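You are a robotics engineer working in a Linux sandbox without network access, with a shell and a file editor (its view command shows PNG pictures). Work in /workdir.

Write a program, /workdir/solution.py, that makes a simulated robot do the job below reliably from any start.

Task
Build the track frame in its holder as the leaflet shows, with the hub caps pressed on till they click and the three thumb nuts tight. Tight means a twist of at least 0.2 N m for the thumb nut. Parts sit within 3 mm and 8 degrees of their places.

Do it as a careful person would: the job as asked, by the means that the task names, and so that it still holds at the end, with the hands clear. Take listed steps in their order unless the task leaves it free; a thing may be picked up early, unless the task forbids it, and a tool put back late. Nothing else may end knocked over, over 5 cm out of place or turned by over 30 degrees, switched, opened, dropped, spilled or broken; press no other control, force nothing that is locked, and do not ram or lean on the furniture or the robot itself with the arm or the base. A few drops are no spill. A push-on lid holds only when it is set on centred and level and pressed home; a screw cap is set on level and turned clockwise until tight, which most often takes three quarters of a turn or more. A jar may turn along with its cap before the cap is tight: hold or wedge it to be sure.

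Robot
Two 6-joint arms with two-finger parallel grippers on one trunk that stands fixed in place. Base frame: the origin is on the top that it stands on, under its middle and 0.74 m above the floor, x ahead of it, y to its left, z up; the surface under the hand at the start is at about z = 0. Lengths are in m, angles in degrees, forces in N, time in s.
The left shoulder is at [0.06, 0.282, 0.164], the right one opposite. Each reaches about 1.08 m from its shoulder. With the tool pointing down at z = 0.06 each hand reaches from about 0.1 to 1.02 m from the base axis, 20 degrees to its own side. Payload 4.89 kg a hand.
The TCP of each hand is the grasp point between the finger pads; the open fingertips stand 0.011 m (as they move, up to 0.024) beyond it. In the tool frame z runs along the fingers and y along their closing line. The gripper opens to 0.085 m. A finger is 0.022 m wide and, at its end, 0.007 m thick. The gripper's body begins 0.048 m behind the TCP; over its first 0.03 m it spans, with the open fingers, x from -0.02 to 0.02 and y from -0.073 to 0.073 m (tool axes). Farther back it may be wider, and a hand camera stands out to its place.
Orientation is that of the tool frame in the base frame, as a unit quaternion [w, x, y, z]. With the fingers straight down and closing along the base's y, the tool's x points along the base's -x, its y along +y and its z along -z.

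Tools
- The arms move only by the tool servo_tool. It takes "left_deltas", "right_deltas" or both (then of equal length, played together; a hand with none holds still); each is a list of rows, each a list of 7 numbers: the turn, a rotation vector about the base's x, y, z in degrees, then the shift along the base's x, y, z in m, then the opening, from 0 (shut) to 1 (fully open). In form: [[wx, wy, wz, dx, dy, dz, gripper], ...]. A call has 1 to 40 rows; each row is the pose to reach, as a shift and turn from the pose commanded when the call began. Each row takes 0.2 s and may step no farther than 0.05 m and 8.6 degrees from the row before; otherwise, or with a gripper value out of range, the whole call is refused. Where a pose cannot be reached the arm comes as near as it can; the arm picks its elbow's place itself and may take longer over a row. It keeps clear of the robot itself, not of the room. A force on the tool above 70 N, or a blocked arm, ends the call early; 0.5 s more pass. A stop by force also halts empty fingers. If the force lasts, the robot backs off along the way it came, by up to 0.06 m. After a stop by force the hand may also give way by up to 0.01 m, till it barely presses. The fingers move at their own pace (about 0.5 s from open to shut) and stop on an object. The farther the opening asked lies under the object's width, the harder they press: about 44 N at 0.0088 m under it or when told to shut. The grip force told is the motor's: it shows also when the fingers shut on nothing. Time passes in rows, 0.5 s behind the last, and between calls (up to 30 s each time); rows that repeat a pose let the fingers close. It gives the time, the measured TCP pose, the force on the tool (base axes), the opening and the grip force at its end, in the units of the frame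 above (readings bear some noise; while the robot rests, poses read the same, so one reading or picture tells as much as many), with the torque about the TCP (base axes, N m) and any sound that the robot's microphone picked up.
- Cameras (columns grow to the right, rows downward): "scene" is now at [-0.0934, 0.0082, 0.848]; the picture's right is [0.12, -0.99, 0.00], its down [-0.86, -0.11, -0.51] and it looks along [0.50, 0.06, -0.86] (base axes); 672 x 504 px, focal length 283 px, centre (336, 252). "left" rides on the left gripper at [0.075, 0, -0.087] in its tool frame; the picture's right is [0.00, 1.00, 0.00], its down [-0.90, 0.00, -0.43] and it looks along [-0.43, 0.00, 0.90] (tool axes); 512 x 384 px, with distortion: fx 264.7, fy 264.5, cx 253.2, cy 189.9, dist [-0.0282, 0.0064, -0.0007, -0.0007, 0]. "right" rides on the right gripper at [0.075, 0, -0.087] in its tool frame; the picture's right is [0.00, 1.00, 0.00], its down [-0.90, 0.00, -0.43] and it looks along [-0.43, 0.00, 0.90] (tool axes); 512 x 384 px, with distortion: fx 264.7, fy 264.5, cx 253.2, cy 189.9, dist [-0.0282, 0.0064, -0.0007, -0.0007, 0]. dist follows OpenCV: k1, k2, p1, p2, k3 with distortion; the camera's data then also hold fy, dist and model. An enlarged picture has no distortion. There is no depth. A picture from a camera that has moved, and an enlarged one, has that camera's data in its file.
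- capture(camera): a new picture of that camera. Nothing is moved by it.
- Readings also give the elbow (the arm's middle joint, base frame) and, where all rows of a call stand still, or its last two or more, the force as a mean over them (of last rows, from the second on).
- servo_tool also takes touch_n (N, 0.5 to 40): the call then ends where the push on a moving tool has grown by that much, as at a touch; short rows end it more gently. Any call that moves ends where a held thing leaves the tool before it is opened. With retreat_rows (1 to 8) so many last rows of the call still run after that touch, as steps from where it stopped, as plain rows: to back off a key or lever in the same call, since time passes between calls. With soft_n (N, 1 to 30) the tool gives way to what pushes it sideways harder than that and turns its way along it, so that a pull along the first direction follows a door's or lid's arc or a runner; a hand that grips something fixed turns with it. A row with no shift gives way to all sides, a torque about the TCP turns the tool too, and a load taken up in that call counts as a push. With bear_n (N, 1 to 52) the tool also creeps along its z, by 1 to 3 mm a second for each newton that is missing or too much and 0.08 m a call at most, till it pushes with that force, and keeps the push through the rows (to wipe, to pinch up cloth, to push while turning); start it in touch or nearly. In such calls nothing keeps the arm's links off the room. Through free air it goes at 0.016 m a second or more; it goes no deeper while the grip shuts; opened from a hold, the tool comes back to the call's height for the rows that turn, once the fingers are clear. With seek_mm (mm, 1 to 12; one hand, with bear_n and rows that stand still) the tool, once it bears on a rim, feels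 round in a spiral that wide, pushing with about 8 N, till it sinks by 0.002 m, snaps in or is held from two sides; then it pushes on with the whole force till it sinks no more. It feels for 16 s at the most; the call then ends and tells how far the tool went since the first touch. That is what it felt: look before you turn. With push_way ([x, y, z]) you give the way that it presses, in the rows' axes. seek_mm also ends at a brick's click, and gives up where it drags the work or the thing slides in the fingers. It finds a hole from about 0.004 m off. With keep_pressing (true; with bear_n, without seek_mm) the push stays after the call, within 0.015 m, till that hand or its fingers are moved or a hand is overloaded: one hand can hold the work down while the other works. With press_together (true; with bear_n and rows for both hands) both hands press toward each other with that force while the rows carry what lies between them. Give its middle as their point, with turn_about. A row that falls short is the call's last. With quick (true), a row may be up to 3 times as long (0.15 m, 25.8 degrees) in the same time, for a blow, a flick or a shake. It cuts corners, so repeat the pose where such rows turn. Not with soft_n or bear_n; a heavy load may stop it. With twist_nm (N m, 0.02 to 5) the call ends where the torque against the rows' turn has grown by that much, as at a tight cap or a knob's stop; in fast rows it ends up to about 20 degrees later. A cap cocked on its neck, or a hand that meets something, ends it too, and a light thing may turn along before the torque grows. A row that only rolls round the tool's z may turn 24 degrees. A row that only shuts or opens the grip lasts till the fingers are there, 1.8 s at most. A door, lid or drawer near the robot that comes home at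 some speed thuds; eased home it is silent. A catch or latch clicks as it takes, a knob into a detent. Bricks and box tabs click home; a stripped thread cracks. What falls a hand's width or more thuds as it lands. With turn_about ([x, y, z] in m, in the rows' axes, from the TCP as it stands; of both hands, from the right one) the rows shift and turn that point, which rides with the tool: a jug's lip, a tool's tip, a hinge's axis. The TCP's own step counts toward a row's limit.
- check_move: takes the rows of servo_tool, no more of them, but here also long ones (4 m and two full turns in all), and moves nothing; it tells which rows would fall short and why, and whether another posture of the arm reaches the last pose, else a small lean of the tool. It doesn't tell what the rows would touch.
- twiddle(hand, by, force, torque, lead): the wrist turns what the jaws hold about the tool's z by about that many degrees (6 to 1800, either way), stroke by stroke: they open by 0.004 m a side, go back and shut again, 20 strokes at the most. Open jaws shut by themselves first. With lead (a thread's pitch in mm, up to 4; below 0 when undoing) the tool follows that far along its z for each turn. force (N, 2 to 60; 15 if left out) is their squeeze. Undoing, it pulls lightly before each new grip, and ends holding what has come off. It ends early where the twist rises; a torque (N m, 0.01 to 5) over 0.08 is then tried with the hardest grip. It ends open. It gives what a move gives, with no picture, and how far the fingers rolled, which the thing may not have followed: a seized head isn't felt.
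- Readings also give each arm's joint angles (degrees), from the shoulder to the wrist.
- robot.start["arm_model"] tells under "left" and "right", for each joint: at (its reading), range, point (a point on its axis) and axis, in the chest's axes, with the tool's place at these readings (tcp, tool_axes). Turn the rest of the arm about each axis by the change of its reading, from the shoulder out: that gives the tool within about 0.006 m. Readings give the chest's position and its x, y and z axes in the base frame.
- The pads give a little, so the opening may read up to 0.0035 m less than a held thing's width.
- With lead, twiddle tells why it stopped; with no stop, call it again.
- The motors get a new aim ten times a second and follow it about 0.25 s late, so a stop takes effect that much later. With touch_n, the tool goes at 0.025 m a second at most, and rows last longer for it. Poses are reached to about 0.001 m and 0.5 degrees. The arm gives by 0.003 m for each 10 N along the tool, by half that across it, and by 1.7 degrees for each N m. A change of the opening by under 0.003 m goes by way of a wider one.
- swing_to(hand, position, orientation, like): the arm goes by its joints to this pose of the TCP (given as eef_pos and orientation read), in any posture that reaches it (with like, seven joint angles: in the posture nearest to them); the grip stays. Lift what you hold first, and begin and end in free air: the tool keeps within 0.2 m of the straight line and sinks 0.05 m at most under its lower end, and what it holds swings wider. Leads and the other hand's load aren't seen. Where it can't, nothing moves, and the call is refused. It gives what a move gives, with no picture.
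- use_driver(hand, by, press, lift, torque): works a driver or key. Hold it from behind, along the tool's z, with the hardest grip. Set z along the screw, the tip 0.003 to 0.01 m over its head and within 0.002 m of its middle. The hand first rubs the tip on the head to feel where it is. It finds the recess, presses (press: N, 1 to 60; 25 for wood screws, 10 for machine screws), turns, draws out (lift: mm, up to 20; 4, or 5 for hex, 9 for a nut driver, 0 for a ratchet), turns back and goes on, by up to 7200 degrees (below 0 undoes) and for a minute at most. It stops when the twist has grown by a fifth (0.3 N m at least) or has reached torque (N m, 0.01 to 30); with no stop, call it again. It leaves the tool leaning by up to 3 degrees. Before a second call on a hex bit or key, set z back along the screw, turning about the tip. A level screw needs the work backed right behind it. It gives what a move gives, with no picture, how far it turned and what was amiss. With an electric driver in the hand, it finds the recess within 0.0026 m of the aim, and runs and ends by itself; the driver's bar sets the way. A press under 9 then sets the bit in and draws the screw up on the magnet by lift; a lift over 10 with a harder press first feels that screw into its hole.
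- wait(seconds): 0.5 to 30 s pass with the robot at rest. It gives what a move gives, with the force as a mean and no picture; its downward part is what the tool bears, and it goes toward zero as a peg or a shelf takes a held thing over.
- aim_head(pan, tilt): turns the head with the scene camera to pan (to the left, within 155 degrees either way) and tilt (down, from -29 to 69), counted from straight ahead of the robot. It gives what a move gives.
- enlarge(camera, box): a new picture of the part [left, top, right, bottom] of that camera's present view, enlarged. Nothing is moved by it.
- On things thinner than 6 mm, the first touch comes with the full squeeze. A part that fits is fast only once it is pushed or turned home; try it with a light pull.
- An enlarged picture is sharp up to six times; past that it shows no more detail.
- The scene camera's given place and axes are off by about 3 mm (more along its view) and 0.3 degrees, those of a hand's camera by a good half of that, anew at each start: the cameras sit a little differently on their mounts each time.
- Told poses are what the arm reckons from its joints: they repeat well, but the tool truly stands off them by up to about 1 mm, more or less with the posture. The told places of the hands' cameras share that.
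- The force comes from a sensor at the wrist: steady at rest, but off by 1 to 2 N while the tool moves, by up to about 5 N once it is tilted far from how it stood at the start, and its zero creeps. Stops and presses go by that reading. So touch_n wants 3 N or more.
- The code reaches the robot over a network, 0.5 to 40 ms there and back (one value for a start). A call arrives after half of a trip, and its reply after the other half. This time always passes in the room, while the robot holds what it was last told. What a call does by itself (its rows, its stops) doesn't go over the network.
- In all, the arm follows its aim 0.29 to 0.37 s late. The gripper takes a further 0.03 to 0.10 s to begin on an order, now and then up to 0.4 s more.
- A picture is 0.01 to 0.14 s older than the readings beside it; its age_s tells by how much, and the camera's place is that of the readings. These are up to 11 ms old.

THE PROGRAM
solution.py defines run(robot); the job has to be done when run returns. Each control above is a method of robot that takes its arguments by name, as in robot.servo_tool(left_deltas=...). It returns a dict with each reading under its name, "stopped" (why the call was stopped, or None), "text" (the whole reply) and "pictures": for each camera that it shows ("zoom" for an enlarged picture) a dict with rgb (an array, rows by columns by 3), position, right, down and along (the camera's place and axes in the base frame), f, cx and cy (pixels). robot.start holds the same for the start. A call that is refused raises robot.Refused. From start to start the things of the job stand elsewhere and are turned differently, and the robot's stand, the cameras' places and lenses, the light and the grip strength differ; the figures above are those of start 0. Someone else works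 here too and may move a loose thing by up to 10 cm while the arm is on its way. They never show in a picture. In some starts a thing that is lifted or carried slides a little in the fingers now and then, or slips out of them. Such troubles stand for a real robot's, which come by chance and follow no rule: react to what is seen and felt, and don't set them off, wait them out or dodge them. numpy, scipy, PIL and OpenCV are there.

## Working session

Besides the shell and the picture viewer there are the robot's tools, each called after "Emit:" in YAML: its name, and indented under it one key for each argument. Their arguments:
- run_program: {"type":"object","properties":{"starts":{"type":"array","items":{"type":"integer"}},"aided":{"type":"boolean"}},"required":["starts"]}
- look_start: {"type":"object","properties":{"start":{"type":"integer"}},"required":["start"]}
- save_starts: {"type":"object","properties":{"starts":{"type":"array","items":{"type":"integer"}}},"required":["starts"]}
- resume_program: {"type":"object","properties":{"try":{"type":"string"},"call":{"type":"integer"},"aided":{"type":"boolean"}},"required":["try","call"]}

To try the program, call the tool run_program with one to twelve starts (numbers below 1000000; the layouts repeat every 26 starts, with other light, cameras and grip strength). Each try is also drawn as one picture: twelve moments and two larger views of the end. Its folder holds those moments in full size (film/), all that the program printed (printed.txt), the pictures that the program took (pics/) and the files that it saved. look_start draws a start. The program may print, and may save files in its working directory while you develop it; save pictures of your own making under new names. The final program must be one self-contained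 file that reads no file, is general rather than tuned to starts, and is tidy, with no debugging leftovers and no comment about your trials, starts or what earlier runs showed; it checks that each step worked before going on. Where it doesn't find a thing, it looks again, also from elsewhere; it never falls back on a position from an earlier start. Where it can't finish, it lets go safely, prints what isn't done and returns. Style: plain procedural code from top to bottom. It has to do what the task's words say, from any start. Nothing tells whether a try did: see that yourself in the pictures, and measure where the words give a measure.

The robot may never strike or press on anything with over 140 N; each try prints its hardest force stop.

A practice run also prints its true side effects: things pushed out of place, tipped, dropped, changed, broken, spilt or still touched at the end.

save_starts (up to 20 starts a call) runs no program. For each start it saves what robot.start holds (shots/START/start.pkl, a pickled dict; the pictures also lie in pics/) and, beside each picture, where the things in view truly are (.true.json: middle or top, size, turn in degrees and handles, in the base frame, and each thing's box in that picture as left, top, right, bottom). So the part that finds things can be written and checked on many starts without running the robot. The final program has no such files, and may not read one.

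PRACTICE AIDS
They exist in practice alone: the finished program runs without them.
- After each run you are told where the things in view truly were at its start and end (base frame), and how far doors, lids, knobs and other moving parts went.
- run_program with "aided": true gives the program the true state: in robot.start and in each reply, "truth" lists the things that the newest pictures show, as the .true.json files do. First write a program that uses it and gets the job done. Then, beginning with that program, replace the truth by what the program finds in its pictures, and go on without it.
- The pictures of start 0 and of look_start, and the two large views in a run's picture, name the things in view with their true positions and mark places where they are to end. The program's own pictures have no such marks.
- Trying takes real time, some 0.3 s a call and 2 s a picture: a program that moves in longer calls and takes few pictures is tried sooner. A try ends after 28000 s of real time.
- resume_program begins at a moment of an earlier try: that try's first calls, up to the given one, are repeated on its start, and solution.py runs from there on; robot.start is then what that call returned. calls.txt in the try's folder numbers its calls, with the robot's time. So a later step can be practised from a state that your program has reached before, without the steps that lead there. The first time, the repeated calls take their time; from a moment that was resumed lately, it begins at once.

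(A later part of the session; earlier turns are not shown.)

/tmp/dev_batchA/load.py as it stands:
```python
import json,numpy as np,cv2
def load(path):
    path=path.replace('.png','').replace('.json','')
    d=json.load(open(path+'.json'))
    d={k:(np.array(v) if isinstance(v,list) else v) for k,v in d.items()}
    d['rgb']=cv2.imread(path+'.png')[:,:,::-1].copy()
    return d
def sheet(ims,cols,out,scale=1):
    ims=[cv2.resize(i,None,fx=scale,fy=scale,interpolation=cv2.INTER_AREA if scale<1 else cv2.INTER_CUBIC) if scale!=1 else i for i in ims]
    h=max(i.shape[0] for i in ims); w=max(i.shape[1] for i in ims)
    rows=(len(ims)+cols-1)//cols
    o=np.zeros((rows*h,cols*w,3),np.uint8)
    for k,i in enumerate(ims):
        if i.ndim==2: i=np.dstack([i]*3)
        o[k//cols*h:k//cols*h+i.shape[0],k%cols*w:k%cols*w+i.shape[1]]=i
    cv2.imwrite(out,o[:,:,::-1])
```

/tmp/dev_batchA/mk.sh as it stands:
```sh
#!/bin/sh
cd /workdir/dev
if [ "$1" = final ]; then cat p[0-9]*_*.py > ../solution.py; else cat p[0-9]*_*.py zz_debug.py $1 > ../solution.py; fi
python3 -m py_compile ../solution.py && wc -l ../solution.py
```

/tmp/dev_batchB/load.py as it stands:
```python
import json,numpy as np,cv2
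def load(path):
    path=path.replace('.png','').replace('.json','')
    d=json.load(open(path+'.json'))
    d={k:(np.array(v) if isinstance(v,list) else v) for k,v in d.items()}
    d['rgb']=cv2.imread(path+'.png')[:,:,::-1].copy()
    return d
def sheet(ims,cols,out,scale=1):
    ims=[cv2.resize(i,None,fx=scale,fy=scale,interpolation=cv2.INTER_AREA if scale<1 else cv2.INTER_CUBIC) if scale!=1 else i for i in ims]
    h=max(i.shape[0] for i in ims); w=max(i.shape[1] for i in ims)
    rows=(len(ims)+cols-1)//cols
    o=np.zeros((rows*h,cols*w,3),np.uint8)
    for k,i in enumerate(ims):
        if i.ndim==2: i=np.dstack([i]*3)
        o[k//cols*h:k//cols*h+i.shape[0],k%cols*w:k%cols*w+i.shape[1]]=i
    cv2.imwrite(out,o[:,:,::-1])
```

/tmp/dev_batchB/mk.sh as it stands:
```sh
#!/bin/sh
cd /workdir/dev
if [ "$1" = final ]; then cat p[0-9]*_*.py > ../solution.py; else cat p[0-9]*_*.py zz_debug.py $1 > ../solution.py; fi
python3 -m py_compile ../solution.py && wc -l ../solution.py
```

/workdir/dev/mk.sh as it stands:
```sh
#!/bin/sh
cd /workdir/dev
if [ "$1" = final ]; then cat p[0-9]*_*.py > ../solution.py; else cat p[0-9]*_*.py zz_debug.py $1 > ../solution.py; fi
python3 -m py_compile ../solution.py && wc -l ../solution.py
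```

```bash
cd /workdir/dev; cat p6_parts.py p7_look.py
```

```text
# ---------------------------------------------------------------- finding the parts
# A part is a dict: kind, middle, axes and the score of its best sighting. It is 'sure' once it was seen whole and
# well, 'examined' once it was measured from close by and 'fitted' once it is on the frame.

WITHIN_REACH = (MAP_X > 0.04) | (np.abs(np.abs(MAP_Y) - 0.2) < 0.1)


def part_points(part, margin=0.0):
    """Points whose hull covers a part."""
    middle, axes, half = part_solid(part)
    if part['kind'] == 'plate':
        return surface_points((middle, axes, half + margin), 0.009)
    rim = circle(0, half[0] + margin, 20)[0]
    return middle + np.vstack([rim + UP * sign * (half[1] + margin) for sign in (-1, 1)]) @ part['axes'].T


def box_points(boxes, margin):
    return [surface_points((middle, axes, half + margin), 0.03) for middle, axes, half in boxes]


def uncovered(chart, clouds):
    """The map's pixels that none of these convex clouds of points covers."""
    mask = np.ones(MAP_SIZE, np.uint8)
    for points in clouds:
        paint_out(mask, chart, points)
    return mask > 0


def cover(chart, mask, part):
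    """The share of a part's picture that lies in the mask, and how well the two fit each other."""
    hull = cv2.convexHull(np.round(project(chart, part_points(part))).astype(np.int32))[:, 0]
    low, high = hull.min(0) - 6, hull.max(0) + 7
    if low.min() < 0 or (high > MAP_SIZE[::-1]).any():
        return 0.0, 0.0
    near = mask[low[1]:high[1], low[0]:high[0]]
    within = cv2.fillConvexPoly(np.zeros(near.shape, np.uint8), hull - low, 1)
    both, around = (near & (within > 0)).sum(), cv2.dilate(within, disc(11)) > 0
    return both / within.sum(), both / (near & around | (within > 0)).sum()


def ground_under(job, place):
    """The height of what a round part would stand on there."""
    boxes = job['board'][:1] + [placed(box, *job['frame']) for box in HOLDER]
    boxes += [part_solid(part) for part in job['parts'] if part['kind'] == 'plate']
    tops = [middle[2] + half[2] for middle, axes, half in boxes
            if (np.abs((place - middle) @ axes)[:2] < half[:2]).all()]
    return max(tops, default=0.0)


def resting_poses(kind):
    """The ways that a round part can rest on a level top: its axis and the height of its middle."""
    shape = PARTS[kind]
    poses = [(axis, shape['height'] / 2 * MM) for axis in ([UP] if shape['either_way'] else [UP, -UP])]
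    return poses + [(heading(yaw), shape['radius'] * MM) for yaw in range(0, 180 if shape['either_way'] else 360, 15)]


def name_patch(job, chart, odd, pixel, kinds):
    """The part that best explains the odd patch at this pixel. Of a shiny sleeve little looks odd."""
    tries = []
    for kind in kinds:
        for axis, height in resting_poses(kind):
            level, axes = ground_under(job, onto_level(chart, pixel, MAP_Z)) + height, axes_along(axis)
            spans = LEVEL * (0.016 if kind in ('sleeve', 'idler', 'sprocket') else 0.011)
            middle, edges = best_place([chart], PARTS[kind], onto_level(chart, pixel, level), axes, spans, 0.001)
            part = dict(kind=kind, middle=middle, axes=axes, edges=edges)
            fit = cover(chart, odd, part)[1]
            tries.append((edges + 0.5 * (min(3 * fit, 0.6) if kind == 'sleeve' else fit) + 0.06 * (axis[2] > 0), part))
    return max(tries, key=lambda found: found[0], default=(0.0, None))


def find_round_parts(job, chart, changed=None):
    """The round parts that lie about on a map, and the mask of where any part would have shown.

    On the holder only what is yellow, red or has changed since the last survey stands out.
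    """
    searched = chart['clear'] & WITHIN_REACH & under(table_box(job), -0.01)
    searched &= uncovered(chart, box_points(job['leaflet'][:1], 0.004))
    plain = uncovered(chart, box_points([placed(HOLDER[0], *job['frame'])] + job['rests'], 0.004))
    built = uncovered(chart, box_points([placed(box_between((-35, -184, 12), (35, 184, 66)), *job['frame'])], 0))
    built &= uncovered(chart, [part_points(part, 0.005) for part in job['parts'] if part['kind'] == 'plate'])
    odd = built & (chart['yellow'] | chart['red'] | plain & ~chart['table'] & ~chart['wood'])
    if changed is not None:
        odd |= changed & ~(plain & built)
    odd = opened(closed(opened(odd & searched, 3), 7), 5)
    searched &= plain & built
    left, parts = odd.astype(np.uint8), []
    for _ in range(40):
        _, radius, _, pixel = cv2.minMaxLoc(cv2.distanceTransform(left, cv2.DIST_L2, 5))
        if radius < 2.8:
            break
        near = np.hypot(*np.mgrid[-30:31, -30:31]) <= radius + 1
        colour = next((name for name in COLOURED
                       if cv2.getRectSubPix(chart[name].view(np.uint8), (61, 61), pixel)[near].mean() > 0.25), 'dark')
        kinds = [kind for kind in COLOURED[colour] if 0.3 < radius / PARTS[kind]['radius'] < 1.9]
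        score, part = name_patch(job, chart, odd, pixel, kinds)
        cv2.circle(left, pixel, int(radius) + 4, 0, -1)
        if score > 0.8 and part['edges'] > 0.5 and not any(overlapping(part, other) for other in parts):
            paint_out(left, chart, part_points(part, 0.004))
            parts.append(dict(part, score=score, examined=False,
                              sure=score > 0.97 and cover(chart, searched, part)[0] > 0.9))
    return parts, searched


def overlapping(part, other):
    radii = PARTS[part['kind']]['radius'] + PARTS[other['kind']]['radius']
    return np.linalg.norm(part['middle'] - other['middle']) < (radii / 2 + 9) * MM


def apart(part, other):
    return np.linalg.norm(part['middle'] - other['middle']) > 0.009


def find_plate(job, chart):
    """The plate is the long yellow patch; its holes tell which way round it lies."""
    yellow = chart['yellow'] & under(table_box(job)) & uncovered(chart, box_points(job['leaflet'][:1], 0.004))
    pixel, yaw, contrast = best_rectangle(yellow, (56, 220), 8)
    if contrast < 0.5:
        return None
    tries = []
    for axes in (turn(UP, yaw + more + half) for more in (-1.5, 0, 1.5) for half in (0, 180)):
        tries.append((*best_place([chart], PARTS['plate'], onto_level(chart, pixel, 0.015), axes,
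                                  LEVEL * 0.009, 0.001), axes))
    middle, edges, axes = max(tries, key=lambda found: found[1])
    fit = fit_body([chart], PARTS['plate'], middle, axes, LEVEL * 0.002, [UP], (2.0, 1.5, 1.0))
    return dict(kind='plate', middle=fit['middle'], axes=fit['axes'], score=edges, sure=True, examined=False)


def loose_parts(job):
    return [part for part in job['parts']
            if 'fitted' not in part and all(part is not load for load in job['load'].values())]


def forget(job, part):
    job['parts'] = [other for other in job['parts'] if other is not part]


def dismiss(job, part):
    """Forgets a part that is not where it seemed to be. If that was sure, someone has moved it."""
    forget(job, part)
    job['barren'].append(part['middle'])
    job['lost'] |= bool(part['sure'])


def loose_round_parts(job):
    return [part for part in loose_parts(job) if part['kind'] != 'plate']


def update_parts(job, chart, changed=None, keep=None):
    """Brings the list of parts up to what a map shows. A part that it misses is first doubted, then forgotten."""
    found, searched = find_round_parts(job, chart, changed)
    known = loose_round_parts(job)
    for part in (part for part in known if part is not keep):
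        new = max((new for new in found if overlapping(part, new)), key=lambda new: new['score'], default=None)
        if new and (new['sure'], new['score']) > (part['sure'], part['score']):
            part.update(new)
        elif not new and cover(chart, searched, part)[0] > 0.95:
            if not part['sure']:
                forget(job, part)
            part.update(sure=False, examined=False, score=0.8)
    for new in found:
        vain_looks = sum(np.linalg.norm(new['middle'] - place) < 0.014 for place in job['barren'])
        if vain_looks < (2 if new['sure'] else 1) and not any(overlapping(part, new) for part in known):
            job['parts'].append(new)
    kept = []
    for part in sorted(loose_round_parts(job), key=lambda part: (part is not keep, not part['sure'], -part['score'])):
        if any(overlapping(part, other) and not (part['examined'] and apart(part, other)) for other in kept):
            forget(job, part)
        else:
            kept.append(part)
    job['unseen'] &= ~cv2.erode(searched.view(np.uint8), disc(31)).view(bool)


def surplus(job, kind):
    """How many more parts of this kind are known for sure than the leaflet asks for."""
    return sum(part['kind'] == kind and part['sure'] for part in job['parts']) - sum(step[0] == kind for step in STEPS)


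def lacking(job, kind):
    return surplus(job, kind) < 0


def used_up(job, kind):
    return (sum(part['kind'] == kind and 'fitted' in part for part in job['parts'])
            == sum(step[0] == kind for step in STEPS))


def on_holder(job, part):
    return (np.abs((part['middle'] - job['frame'][0]) @ job['frame'][1])[:2] < HOLDER[0][2][:2]).all()

# ---------------------------------------------------------------- looking

CAMERA_AT = np.array([0.075, 0, -0.087])
CAMERA_ALONG = unit((-0.43, 0, 0.9))


def as_view(picture):
    u, _, vt = np.linalg.svd(np.column_stack([picture[name] for name in ('right', 'down', 'along')]))
    view = dict(rgb=np.ascontiguousarray(picture['rgb']), eye=np.array(picture['position'], float), axes=u @ vt,
                f=picture['f'], centre=np.array([picture['cx'], picture['cy']]) - 0.5)
    if 'dist' in picture:
        lens, plain = (np.array([[view['f'], 0, view['centre'][0]], [0, fy, view['centre'][1]], [0, 0, 1]])
                       for fy in (picture['fy'], view['f']))
        view['rgb'] = cv2.undistort(view['rgb'], lens, np.array(picture['dist'], float), None, plain)
    return view


def hand_view(job, hand, position, axes):
    """The view that a hand's camera has at this pose of the tool, with a stale picture."""
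    lens = job['lens'][hand]
    blocks = finger_boxes(float(reading(job, hand, 'finger_gap'))) + palm_boxes()[:1]
    return dict(lens, eye=position + axes @ lens['eye'], axes=axes @ lens['axes'],
                blocks=[placed(box, position, axes) for box in blocks])


def look(job, camera, box=None):
    """A new view from a camera, of all that it sees or of a box in its picture."""
    if box is None:
        view = as_view(call(job, 'capture', camera=camera)['pictures'][camera])
    else:
        view = as_view(call(job, 'enlarge', camera=camera, box=[float(edge) for edge in box])['pictures']['zoom'])
    if camera == 'scene':
        return dict(view, eye=view['eye'] + job['mount'][camera])
    position, axes = measured(job, camera)
    return dict(view, eye=view['eye'] + axes @ job['mount'][camera],
                blocks=hand_view(job, camera, position, axes)['blocks'])


def look_at(job, hand, place, radius):
    """An enlarged view of a ball round this place."""
    view = hand_view(job, hand, *measured(job, hand))
    size = np.array(view['rgb'].shape[1::-1], float)
    half = size / size[1] * np.clip(view['f'] * radius / np.linalg.norm(place - view['eye']),
                                    size[1] / 12, size[1] / 2.1)
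    middle = np.clip(project(view, place), half, size - half)
    return look(job, hand, (*(middle - half), *(middle + half)))


def hand_map(job, hand, tiles=1):
    """The map of what a hand's camera sees, from so many pictures each way."""
    size = np.array(job['lens'][hand]['rgb'].shape[1::-1], float)
    boxes = [(*(size * 0.46 * corner), *(size * (0.46 * np.array(corner) + 0.54))) for corner in np.ndindex(2, 2)]
    return table_map([look(job, hand, box) for box in (boxes if tiles > 1 else [None])], robot_bodies(job, 0.003))


def scene_map(job, pan=0.0):
    """The map of what the head's camera sees, with both arms parked."""
    for hand in sorted(SIDE, key=lambda hand: hand != job['active']):
        park(job, hand)
    job['reply'] = call(job, 'aim_head', pan=pan, tilt=62)
    views = [look(job, 'scene')]
    size = np.array(views[0]['rgb'].shape[1::-1], float)
    for corner in [(u, v) for v in (-0.32, 0.06) for u in (-0.77, -0.26, 0.25)]:
        low = np.maximum(views[0]['centre'] + views[0]['f'] * np.array(corner), 0)
        views.append(look(job, 'scene', (*low, *np.minimum(low + views[0]['f'] * np.array((0.52, 0.39)), size))))
    return table_map(views, robot_bodies(job, 0.008))


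def changes_since(job, chart):
    """Where the head's map differs from the one that is kept for comparison, but for what was fitted since."""
    rgb, fitted = job['before']
    now, before = (np.log(cv2.GaussianBlur(image, (0, 0), 1.0).astype(np.float32) + 12)
                   for image in (chart['rgb'], rgb))
    change = now - before
    change -= np.median(change[chart['table']][::9], 0)
    since = [part_points(part, 0.003) for part in job['parts'] if part.get('fitted', 0) > fitted]
    return (np.abs(change).max(2) > 0.3) & uncovered(chart, since)


def survey(job, keep=False):
    """Finds anew, with the head, what stands on the table. With keep, later surveys are compared with this one."""
    chart = scene_map(job)
    find_fixtures(job, chart)
    if not used_up(job, 'plate'):
        plate = find_plate(job, chart)
        job['parts'] = [part for part in job['parts'] if part['kind'] != 'plate'] + ([plate] if plate else [])
        if plate and not job['rests']:
            job['rests'] = [placed(box, plate['middle'], plate['axes']) for box in RESTS]
    job['unseen'] = under(table_box(job), -0.03) & WITHIN_REACH & (MAP_X > 0)
    job['unseen'] &= (np.hypot(MAP_X - 0.06, np.abs(MAP_Y) - 0.42) > 0.09) & ((MAP_X > 0.08) | (np.abs(MAP_Y) > 0.07))
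    taken = [placed(HOLDER[0], *job['frame'])] + [part_solid(part) for part in job['parts'] if part['kind'] == 'plate']
    for box, margin in [(box, 0.016) for box in taken + job['rests']] + [(box, 0.062) for box in job['leaflet'][1:2]]:
        job['unseen'] &= ~under(box, margin)
    update_parts(job, chart, None if keep else changes_since(job, chart))
    if keep:
        job['before'] = chart['rgb'], sum('fitted' in part for part in job['parts'])
    job['lost'] = False


def in_sight(job, hand, pose, points, margin):
    """Which of the points the hand's camera would see from this pose."""
    view = hand_view(job, hand, pose[:3], tool_axes(*pose[3:]))
    seen = inside(view, project(view, points), 25) & ((points - view['eye']) @ view['axes'][:, 2] > 0)
    seen &= np.linalg.norm((points - view['eye'])[:, :2], axis=1) < 1.2 * view['eye'][2]
    for middle, axes, half in view['blocks'] + job['leaflet'][:1] + HEAD_POST:
        seen &= ~hidden_by_box(view['eye'], points, (middle, axes, half + margin / 2))
    along = points + np.linspace(0, 0.7, 8)[:, None, None] * (view['eye'] - points)
    for link in arm_links(hand, pose)[:4] + arm_links(OTHER[hand], PARKED[OTHER[hand]])[:4]:
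        seen &= (from_link(along, link) > margin).all(0)
    return seen


def go_to_see(job, hands, place, distance, points=None, unlike=None):
    """Takes one of the hands to where its camera sees the place and most of the points, from another side than
    the eye unlike. Returns that hand, or None."""
    yaws, tilts = (grid.ravel() for grid in np.meshgrid(np.arange(-180.0, 180, 30), (-30.0, -15, 0, 20, 38, 54)))
    choices = []
    for hand, far in ((hand, far) for hand in hands for far in (distance, 1.35 * distance)):
        poses = np.column_stack([place - tool_axes(yaws, tilts) @ (CAMERA_AT + far * CAMERA_ALONG), yaws, tilts])
        for pose in poses[(room_at(job, hand, poses) > 0.012) & (poses[:, 2] > 0.065)]:
            seen = in_sight(job, hand, pose, np.vstack([place, place if points is None else points]), 0.016)
            back = tool_axes(*pose[3:]) @ -CAMERA_ALONG
            worth = seen.mean() + 0.3 * back[2] - far - 0.0005 * abs(wrap(pose[3] - aimed(job, hand)[3]))
            worth -= 0.25 * np.linalg.norm(place - base_of(hand))
            if unlike is not None:
                worth += min(angle_between(back, unit(unlike - place)), 45) / 60
            if seen[0]:
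                choices.append((worth + 0.05 * (hand == job['active']), hand, pose))
    for _, hand, pose in sorted(choices, key=lambda choice: -choice[0])[:4]:
        if go(job, hand, pose) is None:
            return hand
    return None


def promise(job, part, kind):
    """How likely a close look shows a part to be of this lacking kind: over 1.1 is likely, under 0.5 is not."""
    dropped = kind in job['dropped']
    if part['sure'] and surplus(job, part['kind']) <= 0:
        return 0.3 * (part['kind'] in alike(kind))
    return (part['score'] + 0.15 * (part['kind'] == kind) + 0.1 * (part['axes'][2, 2] > 0.9 or dropped)
            + 0.3 * (dropped and on_holder(job, part)))


def search(job, kind):
    """Looks with the hands, at doubtful parts and at what has not been seen, till no part of this kind is lacking."""
    from_frame = np.hypot(MAP_X - job['frame'][0][0], MAP_Y - job['frame'][0][1])
    for _ in range(40):
        if kind == 'plate' or not lacking(job, kind):
            break
        depth = cv2.distanceTransform(job['unseen'].view(np.uint8), cv2.DIST_L2, 5)
        doubts = [(promise(job, part, kind), part) for part in loose_round_parts(job)
                  if not part['examined'] and not (part['sure'] and part['kind'] == kind)]
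        worth, part = max(doubts, key=lambda doubt: doubt[0], default=(-1, None))
        if worth >= (1.1 if depth.max() >= 24 else 0.5 if depth.max() >= 6 else 0):
            hand = go_to_see(job, SIDE, part['middle'], 0.19)
            part['examined'] = True
            if hand:
                examine(job, hand, part)
        elif depth.max() >= 6:
            spot = np.unravel_index((np.minimum(depth, 45) - 60 * from_frame - 99 * (depth < 5)).argmax(), MAP_SIZE)
            away = np.hypot(MAP_X - MAP_X[spot], MAP_Y - MAP_Y[spot])
            near = (job['unseen'] & (away < 0.25))[::20, ::20]
            points = np.column_stack([MAP_X[::20, ::20][near], MAP_Y[::20, ::20][near], np.full(near.sum(), MAP_Z)])
            hand = go_to_see(job, SIDE, np.array([MAP_X[spot], MAP_Y[spot], MAP_Z]), 0.27, points)
            if hand:
                update_parts(job, hand_map(job, hand, 2))
            job['unseen'] &= away > 0.035
        else:
            break
    for part in loose_round_parts(job):
        if on_holder(job, part) and not part['sure'] and part['kind'] != 'nut' and not lacking(job, kind):
            forget(job, part)


def tints(view, part):
    """How red and how green, against their blue, the pixels are that a part covers, glare aside."""
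    hull = cv2.convexHull(np.round(project(view, part_points(part, -0.001))).astype(np.int32))
    pixels = view['rgb'][cv2.fillConvexPoly(np.zeros(view['rgb'].shape[:2], np.uint8), hull, 1) > 0]
    logs = np.log(pixels[pixels.max(1) < 245] + 12.0)
    return (logs[:, :2] - logs[:, 2:]).T


def credit(views, fit):
    """How well a fit is borne out. Only its foot shows a cap's bore or a nut's hub; nothing sinks into the table."""
    shape, rise = PARTS[fit['kind']], np.clip(fit['axes'][2, 2], -1, 1)
    lowest = fit['middle'][2] / MM + min((z - shape['height'] / 2) * rise - r * np.sqrt(1 - rise ** 2)
                                         for z, r in shape['rings'])
    worth = fit['share'] - 0.03 * max(-lowest - 1, 0)
    for view in views:
        away = fit['axes'][:, 2] @ unit(fit['middle'] - view['eye'])
        if fit['kind'] == 'cap' and abs(away) > 0.6:
            rings = np.array([circle(UP * (-7.5 if away > 0 else 4.5), radius, 24)[0] for radius in (1.8, 5.2)]) * MM
            bore, face = np.median(pick_pixels(view['rgb'],
                                               project(view, fit['middle'] + rings @ fit['axes'].T)), (1, 2))
            worth -= 0.3 * ((bore + 4 < 0.45 * (face + 4)) != (away > 0))
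        if fit['kind'] == 'sleeve' and abs(fit['axes'][2, 2]) < 0.5:
            red = tints(view, fit)[0]
            worth -= 0.3 * (red < -0.2).sum() / (len(red) + 1)
        if fit['kind'] == 'nut' and away > 0.6:
            worth += 0.5 * (fit_body([view], NUT_HUB, fit['middle'], fit['axes'],
                                     LEVEL * 0.0003, (), (0.5, 0.3))['share'] - 0.45)
    return worth


def right_way_up(views, fit):
    """A cap or a nut looks much the same turned over, so this is the better of a fit and its turned twin."""
    shape = PARTS[fit['kind']]
    if 'bulk' not in shape:
        return fit
    middle = fit['middle'] + fit['axes'][:, 2] * (2 * shape['bulk'] - shape['height']) * MM
    twin = dict(fit, **fit_body(views, shape, middle, fit['axes'] @ DOWN, np.eye(3) * 0.0005, fit['axes'].T[:2]))
    return twin if credit(views, twin) > credit(views, fit) + 0.04 else fit


def fit_standing(job, views, part, kind):
    """The fit of a part of this kind that stands at about the part's place; one that was dropped may be head down."""
    shape, pixel = PARTS[kind], project(views[0], part['middle'])
    grounds = {ground_under(job, part['middle'] + 0.014 * heading(yaw)) for yaw in (0, 90, 180, 270)}
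    ways = [np.eye(3)] + [DOWN] * (kind == 'cap' or kind in job['dropped'] and not shape['either_way'])
    fits = []
    for ground, axes in ((ground, axes) for ground in grounds for axes in ways):
        start = onto_level(views[0], pixel, ground + shape['height'] / 2 * MM)
        start, _ = best_place(views, shape, start, axes, LEVEL * 0.018, 0.0006)
        fit = fit_body(views, shape, start, axes, np.diag((0.001, 0.001, 0.0003)), LEVEL * 0.7)
        fits.append(dict(fit, kind=kind, axes=axes))
    return max(fits, key=lambda fit: credit(views, fit))


def fit_any_way(job, views, middle, kinds):
    """The best fit of a round part of one of these kinds, from views of two sides. Most likely it lies on its side."""
    heights = np.linspace(-1, 1, 130)
    leaning = (np.sqrt(1 - heights ** 2)[:, None] * np.array([heading(137.5 * k) for k in range(130)])
               + heights[:, None] * UP)
    lying = np.array([heading(yaw) for yaw in range(0, 360, 8)])
    fits = []
    for kind, (group, free) in ((kind, way) for kind in kinds for way in ((leaning, 1), (lying, 1), (lying, 0.02))):
        shape, loose = PARTS[kind], np.diag((1, 1, free))
        about = middle if free == 1 else np.array([*middle[:2], ground_under(job, middle) + shape['radius'] * MM])
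        tries = [(*best_place(views, shape, about, axes, loose * 0.016, 0.0011 if free == 1 else 0.0007), axes)
                 for axes in map(axes_along, group[:len(group) // (1 + shape['either_way']) + 1])]
        for start, _, axes in best_few(tries, 6):
            turns = axes.T[:2] * 10 if free == 1 else [UP * 6]
            fit = fit_body(views, shape, start, axes, loose * 0.002, turns,
                           (2.0, 1.5, 1.0, 0.7, 0.5, 0.35, 0.3)[3 * (free < 1):])
            fit = right_way_up(views, dict(fit, kind=kind))
            fits.append((credit(views, fit) - 4 / np.sqrt(fit['count'] + 1) + 0.05 * (free < 1), fit))
    best = max(fits, key=lambda found: found[0])[1]
    axis = best['axes'][:, 2] * (np.sign(best['axes'][2, 2] + 1e-9) if PARTS[best['kind']]['either_way'] else 1)
    return dict(best, axes=axes_along(axis))


def fit_plate(job, hand, plate):
    """The plate's place from its holes, on its rests or off them."""
    views = [look(job, hand), look_at(job, hand, plate['middle'], 0.07)]
    fits = []
    for level in (plate['middle'][2], 0.003, 0.009, 0.015):
        start = onto_level(views[0], project(views[0], plate['middle']), level)
        start, _ = best_place(views[:1], PARTS['plate'], start, plate['axes'], LEVEL * 0.014, 0.0008)
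        fits.append(fit_body(views, PARTS['plate'], start, plate['axes'], np.eye(3) * 0.003, np.eye(3) * 2,
                             (3.0, 2.0, 1.5, 1.0, 0.7, 0.5, 0.35)))
    return dict(max(fits, key=lambda fit: fit['share']), kind='plate')


def colour_fits(views, part):
    """Whether a part has its kind's colour in all views. A shiny sleeve may show any but the holder's deep blue."""
    for red, green in (tints(view, part) for view in views):
        warm = red > 0.5
        colour = ('dark' if warm.sum() <= 0.35 * len(warm)
                  else 'yellow' if np.median(green[warm] / red[warm]) > 0.4 else 'red')
        if (red < -0.65).sum() > 0.5 * len(red) or part['kind'] not in COLOURED[colour] + ['sleeve']:
            return False
    return True


def identify(job, hand, part, chart):
    """The fit of whatever round part is at this part's place, or None. One that lies is seen from two sides."""
    radius = PARTS[part['kind']]['radius'] * MM + 0.024
    views = [look_at(job, hand, part['middle'], radius)]
    others = [kind for kind in PARTS if kind not in ('plate', part['kind']) and not used_up(job, kind)]
    for kinds in ([] if used_up(job, part['kind']) else [part['kind']], others):
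        fits = [fit_standing(job, views, part, kind) for kind in kinds]
        fits = [fit for fit in fits if credit(views, fit) > (0.76 if kinds is others else 0.7) and fit['count'] > 60
                and colour_fits(views, fit) and (kinds is not others or overlapping(fit, part))]
        if fits:
            return max(fits, key=lambda fit: fit['share'])
    if cover(chart, chart['table'] | chart['wood'], part)[0] > 0.9 and part['kind'] != 'sleeve':
        return None
    if go_to_see(job, [hand], part['middle'], 0.19, unlike=views[0]['eye']):
        views.append(look_at(job, hand, part['middle'], radius))
    kinds = [kind for kind in alike(part['kind'])
             if not used_up(job, kind) and (kind == part['kind'] or lacking(job, kind))]
    fit = fit_any_way(job, views, part['middle'], kinds) if kinds else None
    return fit if fit and fit['share'] > 0.55 and colour_fits(views, fit) else None


def examine(job, hand, part):
    """Takes a close look at a loose part and at what stands round it. Returns whether the part is there."""
    chart = hand_map(job, hand)
    fit = fit_plate(job, hand, part) if part['kind'] == 'plate' else identify(job, hand, part, chart)
    there = fit is not None and fit['share'] > 0.5 and not any(
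        'fitted' in other and other['kind'] == fit['kind'] and not apart(other, fit) for other in job['parts'])
    if there:
        part.update(kind=fit['kind'], middle=fit['middle'], axes=fit['axes'], score=2.0, sure=True, examined=True)
    else:
        dismiss(job, part)
    update_parts(job, chart, keep=part)
    return there


def fit_pins(job, wide, close):
    """The frame's fit in a wide and a close view from a camera that may sit some mm off, most of all along its view."""
    middle, axes = job['frame']
    for view, span, grain, lifts in ((wide, 0.016, 0.0007, np.arange(-14, 15, 2.0)),
                                     (close, 0.003, 0.0003, np.arange(-4, 4.1, 0.5))):
        tries = [best_place([view], PINS, middle + UP * lift * MM, axes, LEVEL * span, grain) for lift in lifts]
        middle = max(tries, key=lambda found: found[1])[0]
        fit = fit_body([view], PINS, middle, axes, np.eye(3) * 0.002, [UP], np.array((2.0, 1.5, 1.0, 1.0)) * grain / MM)
        middle, axes = fit['middle'], fit['axes'] if view is wide else axes
    return dict(fit, axes=axes)


def calibrate(job, hand):
    """Looks at the frame's pins from three sides: that tells where the frame is and how the camera sits."""
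    seen, yaws, tools = [], [], []
    for yaw in (-90.0, 0.0, 90.0, 45.0, -45.0, 135.0, -135.0):
        if len(seen) == 3 or go(job, hand, np.array([*frame_point(job, (0, 0), 115), yaw, 0])):
            continue
        fit = fit_pins(job, look(job, hand), look_at(job, hand, frame_point(job, (0, 0), 52), 0.055))
        if fit['share'] > 0.42:
            seen.append(fit['middle'])
            yaws.append(yaw_of(fit['axes'] @ job['frame'][1].T))
            tools.append(measured(job, hand)[1])
    if len(seen) < 2:
        return False
    rows = np.vstack([np.hstack([LEVEL.T, -axes]) for axes in tools])
    solution = np.linalg.lstsq(rows, np.concatenate(seen), rcond=None)[0]
    job['frame'] = np.array([*solution[:2], 0]), turn(UP, np.mean(yaws)) @ job['frame'][1]
    job['mount'][hand] = job['mount'][hand] + solution[2:]
    return True
```

```bash
cd /workdir/dev; cat dv.py | head -20; (timeout 500 python3 fuzz.py 100 130 2 > /tmp/fz_a.txt 2>&1 &); timeout 500 python3 fuzz.py 101 130 2 > /tmp/fz_b.txt 2>&1; cat /tmp/fz_a.txt /tmp/fz_b.txt | cut -c1-260
```

```text
import glob,json,os
from load import load,sheet
_src=''.join(open(f).read() for f in sorted(glob.glob(os.path.dirname(os.path.abspath(__file__))+'/p[0-9]*_*.py')))
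exec(compile(_src,'sol','exec'))
def lv(path):
    p=load(path)
    A=np.stack([p['right'],p['down'],p['along']],1); u,_,vt=np.linalg.svd(A)
    rgb=p['rgb']; f=p['f']; c=np.array([p['cx'],p['cy']])-0.5
    if 'dist' in p:
        K=np.array([[f,0,c[0]],[0,p['fy'],c[1]],[0,0,1]]); K2=K.copy(); K2[1,1]=f
        rgb=cv2.undistort(rgb,K,p['dist'],None,K2)
    return dict(rgb=rgb,eye=p['position'],axes=u@vt,f=f,centre=c)
def draw(view,shape,m,a,col=(0,255,0),im=None,scale=1):
    im=cv2.resize(view['rgb'],None,fx=scale,fy=scale,interpolation=cv2.INTER_CUBIC) if im is None else im
    _,px,_=outline(view,shape,m,a if np.ndim(a)==2 else axes_along(a))
    for u,v in np.round((px+0.5)*scale-0.5).astype(int): im[v:v+1,u:u+1]=col
    return im
def crop(view,im,m,half,scale=1,out=None):
    u,v=(project(view,m)+.5)*scale; r=int(half*view['f']/np.linalg.norm(m-view['eye'])*scale)
    c=cv2.getRectSubPix(im,(2*r,2*r),(float(round(u))+.5,float(round(v))+.5))
100 21 ok t689 cpu40 gap3 stage:sle stage:rol stage:top slip:top- stage:topx2 stage:cap
102 23 ok t782 cpu64 gap7 stage:sle stage:rol slip:rol- stage:rol stage:top stage:idl slip:idl- stage:idl no way slip:nut slip:nutv stage:nutx2
104 52 ok t782 cpu44 gap2 stage:rol stage:idl slip:idl- stage:idl stage:cap slip:cap- stage:capx2 slip:nut- stage:nutx2 slip:nut- stage:nut slip:nut- stage:nut
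106 54 ok t832 cpu46 gap2 stage:sle stage:rol slip:rol- stage:rol stage:idl stage:sprx2 slip:cap- stage:capx2 slip:cap- stage:cap slip:cap- stage:cap slip:nut- stage:nutx2
108 57 ok t664 cpu39 gap5 stage:rol stage:spr stage:cap slip:nut- stage:nut slip:nut- stage:nutx2
110 59 ok t571 cpu26 gap1 stage:rolx2
112 61 ok t694 cpu39 gap3 slip:sle- stage:sle slip:rol- stage:rol stage:cap stage:nut slip:nut- stage:nut
114 63 ok t602 cpu33 gap1 slip:sle stage:top stage:spr stage:cap
116 14 ok t657 cpu36 gap2 stage:sle stage:rol slip:rol- stage:rol stage:idl stage:spr slip:spr stage:spr
118 16 ok t756 cpu58 gap8 slip:sle- stage:sle slip:sle stage:sle stage:rol slip:rol- stage:rolx2 stage:nut slip:nut- stage:nut slip:nutv stage:nutx2
120 18 ok t656 cpu36 gap1 stage:sle stage:rol stage:top stage:spr slip:cap- stage:cap
122 20 ok t704 cpu35 gap1 slip:rol- stage:rolx2 slip:rol slip:idl- stage:idl stage:spr stage:cap stage:nut
101 22 FAIL ('nut', (10, 95), 51) t814 cpu167 gap6 stage:sle stage:rol slip:rol- stage:rol slip:rol- stage:rol slip:spr- stage:spr slip:cap- stage:capx2 stage:nut slip:nut- stage:nutx2 slip:nut stage:nut slip:nut- nograsp:nut[0.392, -0.123, 0.033][-0.8, -0.6, 
103 24 ok t786 cpu43 gap3 stage:sle slip:rol- stage:rol stage:idl stage:cap slip:pla stage:nut slip:nut- stage:nut slip:nutv stage:nutx2
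105 53 ok t655 cpu30 gap1 stage:rol stage:top stage:cap slip:cap- stage:cap slip:cap- stage:cap slip:cap- stage:cap
107 55 ok t628 cpu41 gap6 slip:rol- stage:rol slip:rol- stage:rol stage:nut
109 58 ok t687 cpu40 gap4 stage:rolx2 slip:rolx2 stage:spr stage:nutx2
111 60 ok t651 cpu33 gap2 stage:slex2 stage:rol stage:nut slip:nut- stage:nutx2
113 62 ok t666 cpu32 gap2 stage:rol stage:idl slip:idl- stage:idl slip:idl- stage:idl stage:nut
115 13 ok t645 cpu33 gap1 stage:sle slip:sle- stage:sle stage:rol stage:spr slip:nut- stage:nut slip:nut- stage:nut
117 15 ok t657 cpu32 gap2 slip:sle- stage:sle slip:sle stage:top slip:top stage:idl stage:spr slip:pla
```

```bash
cd /workdir/dev; ./mk.sh; cp -r /workdir/dev /tmp/dev_batchC
```

```text
2079 ../solution.py
```

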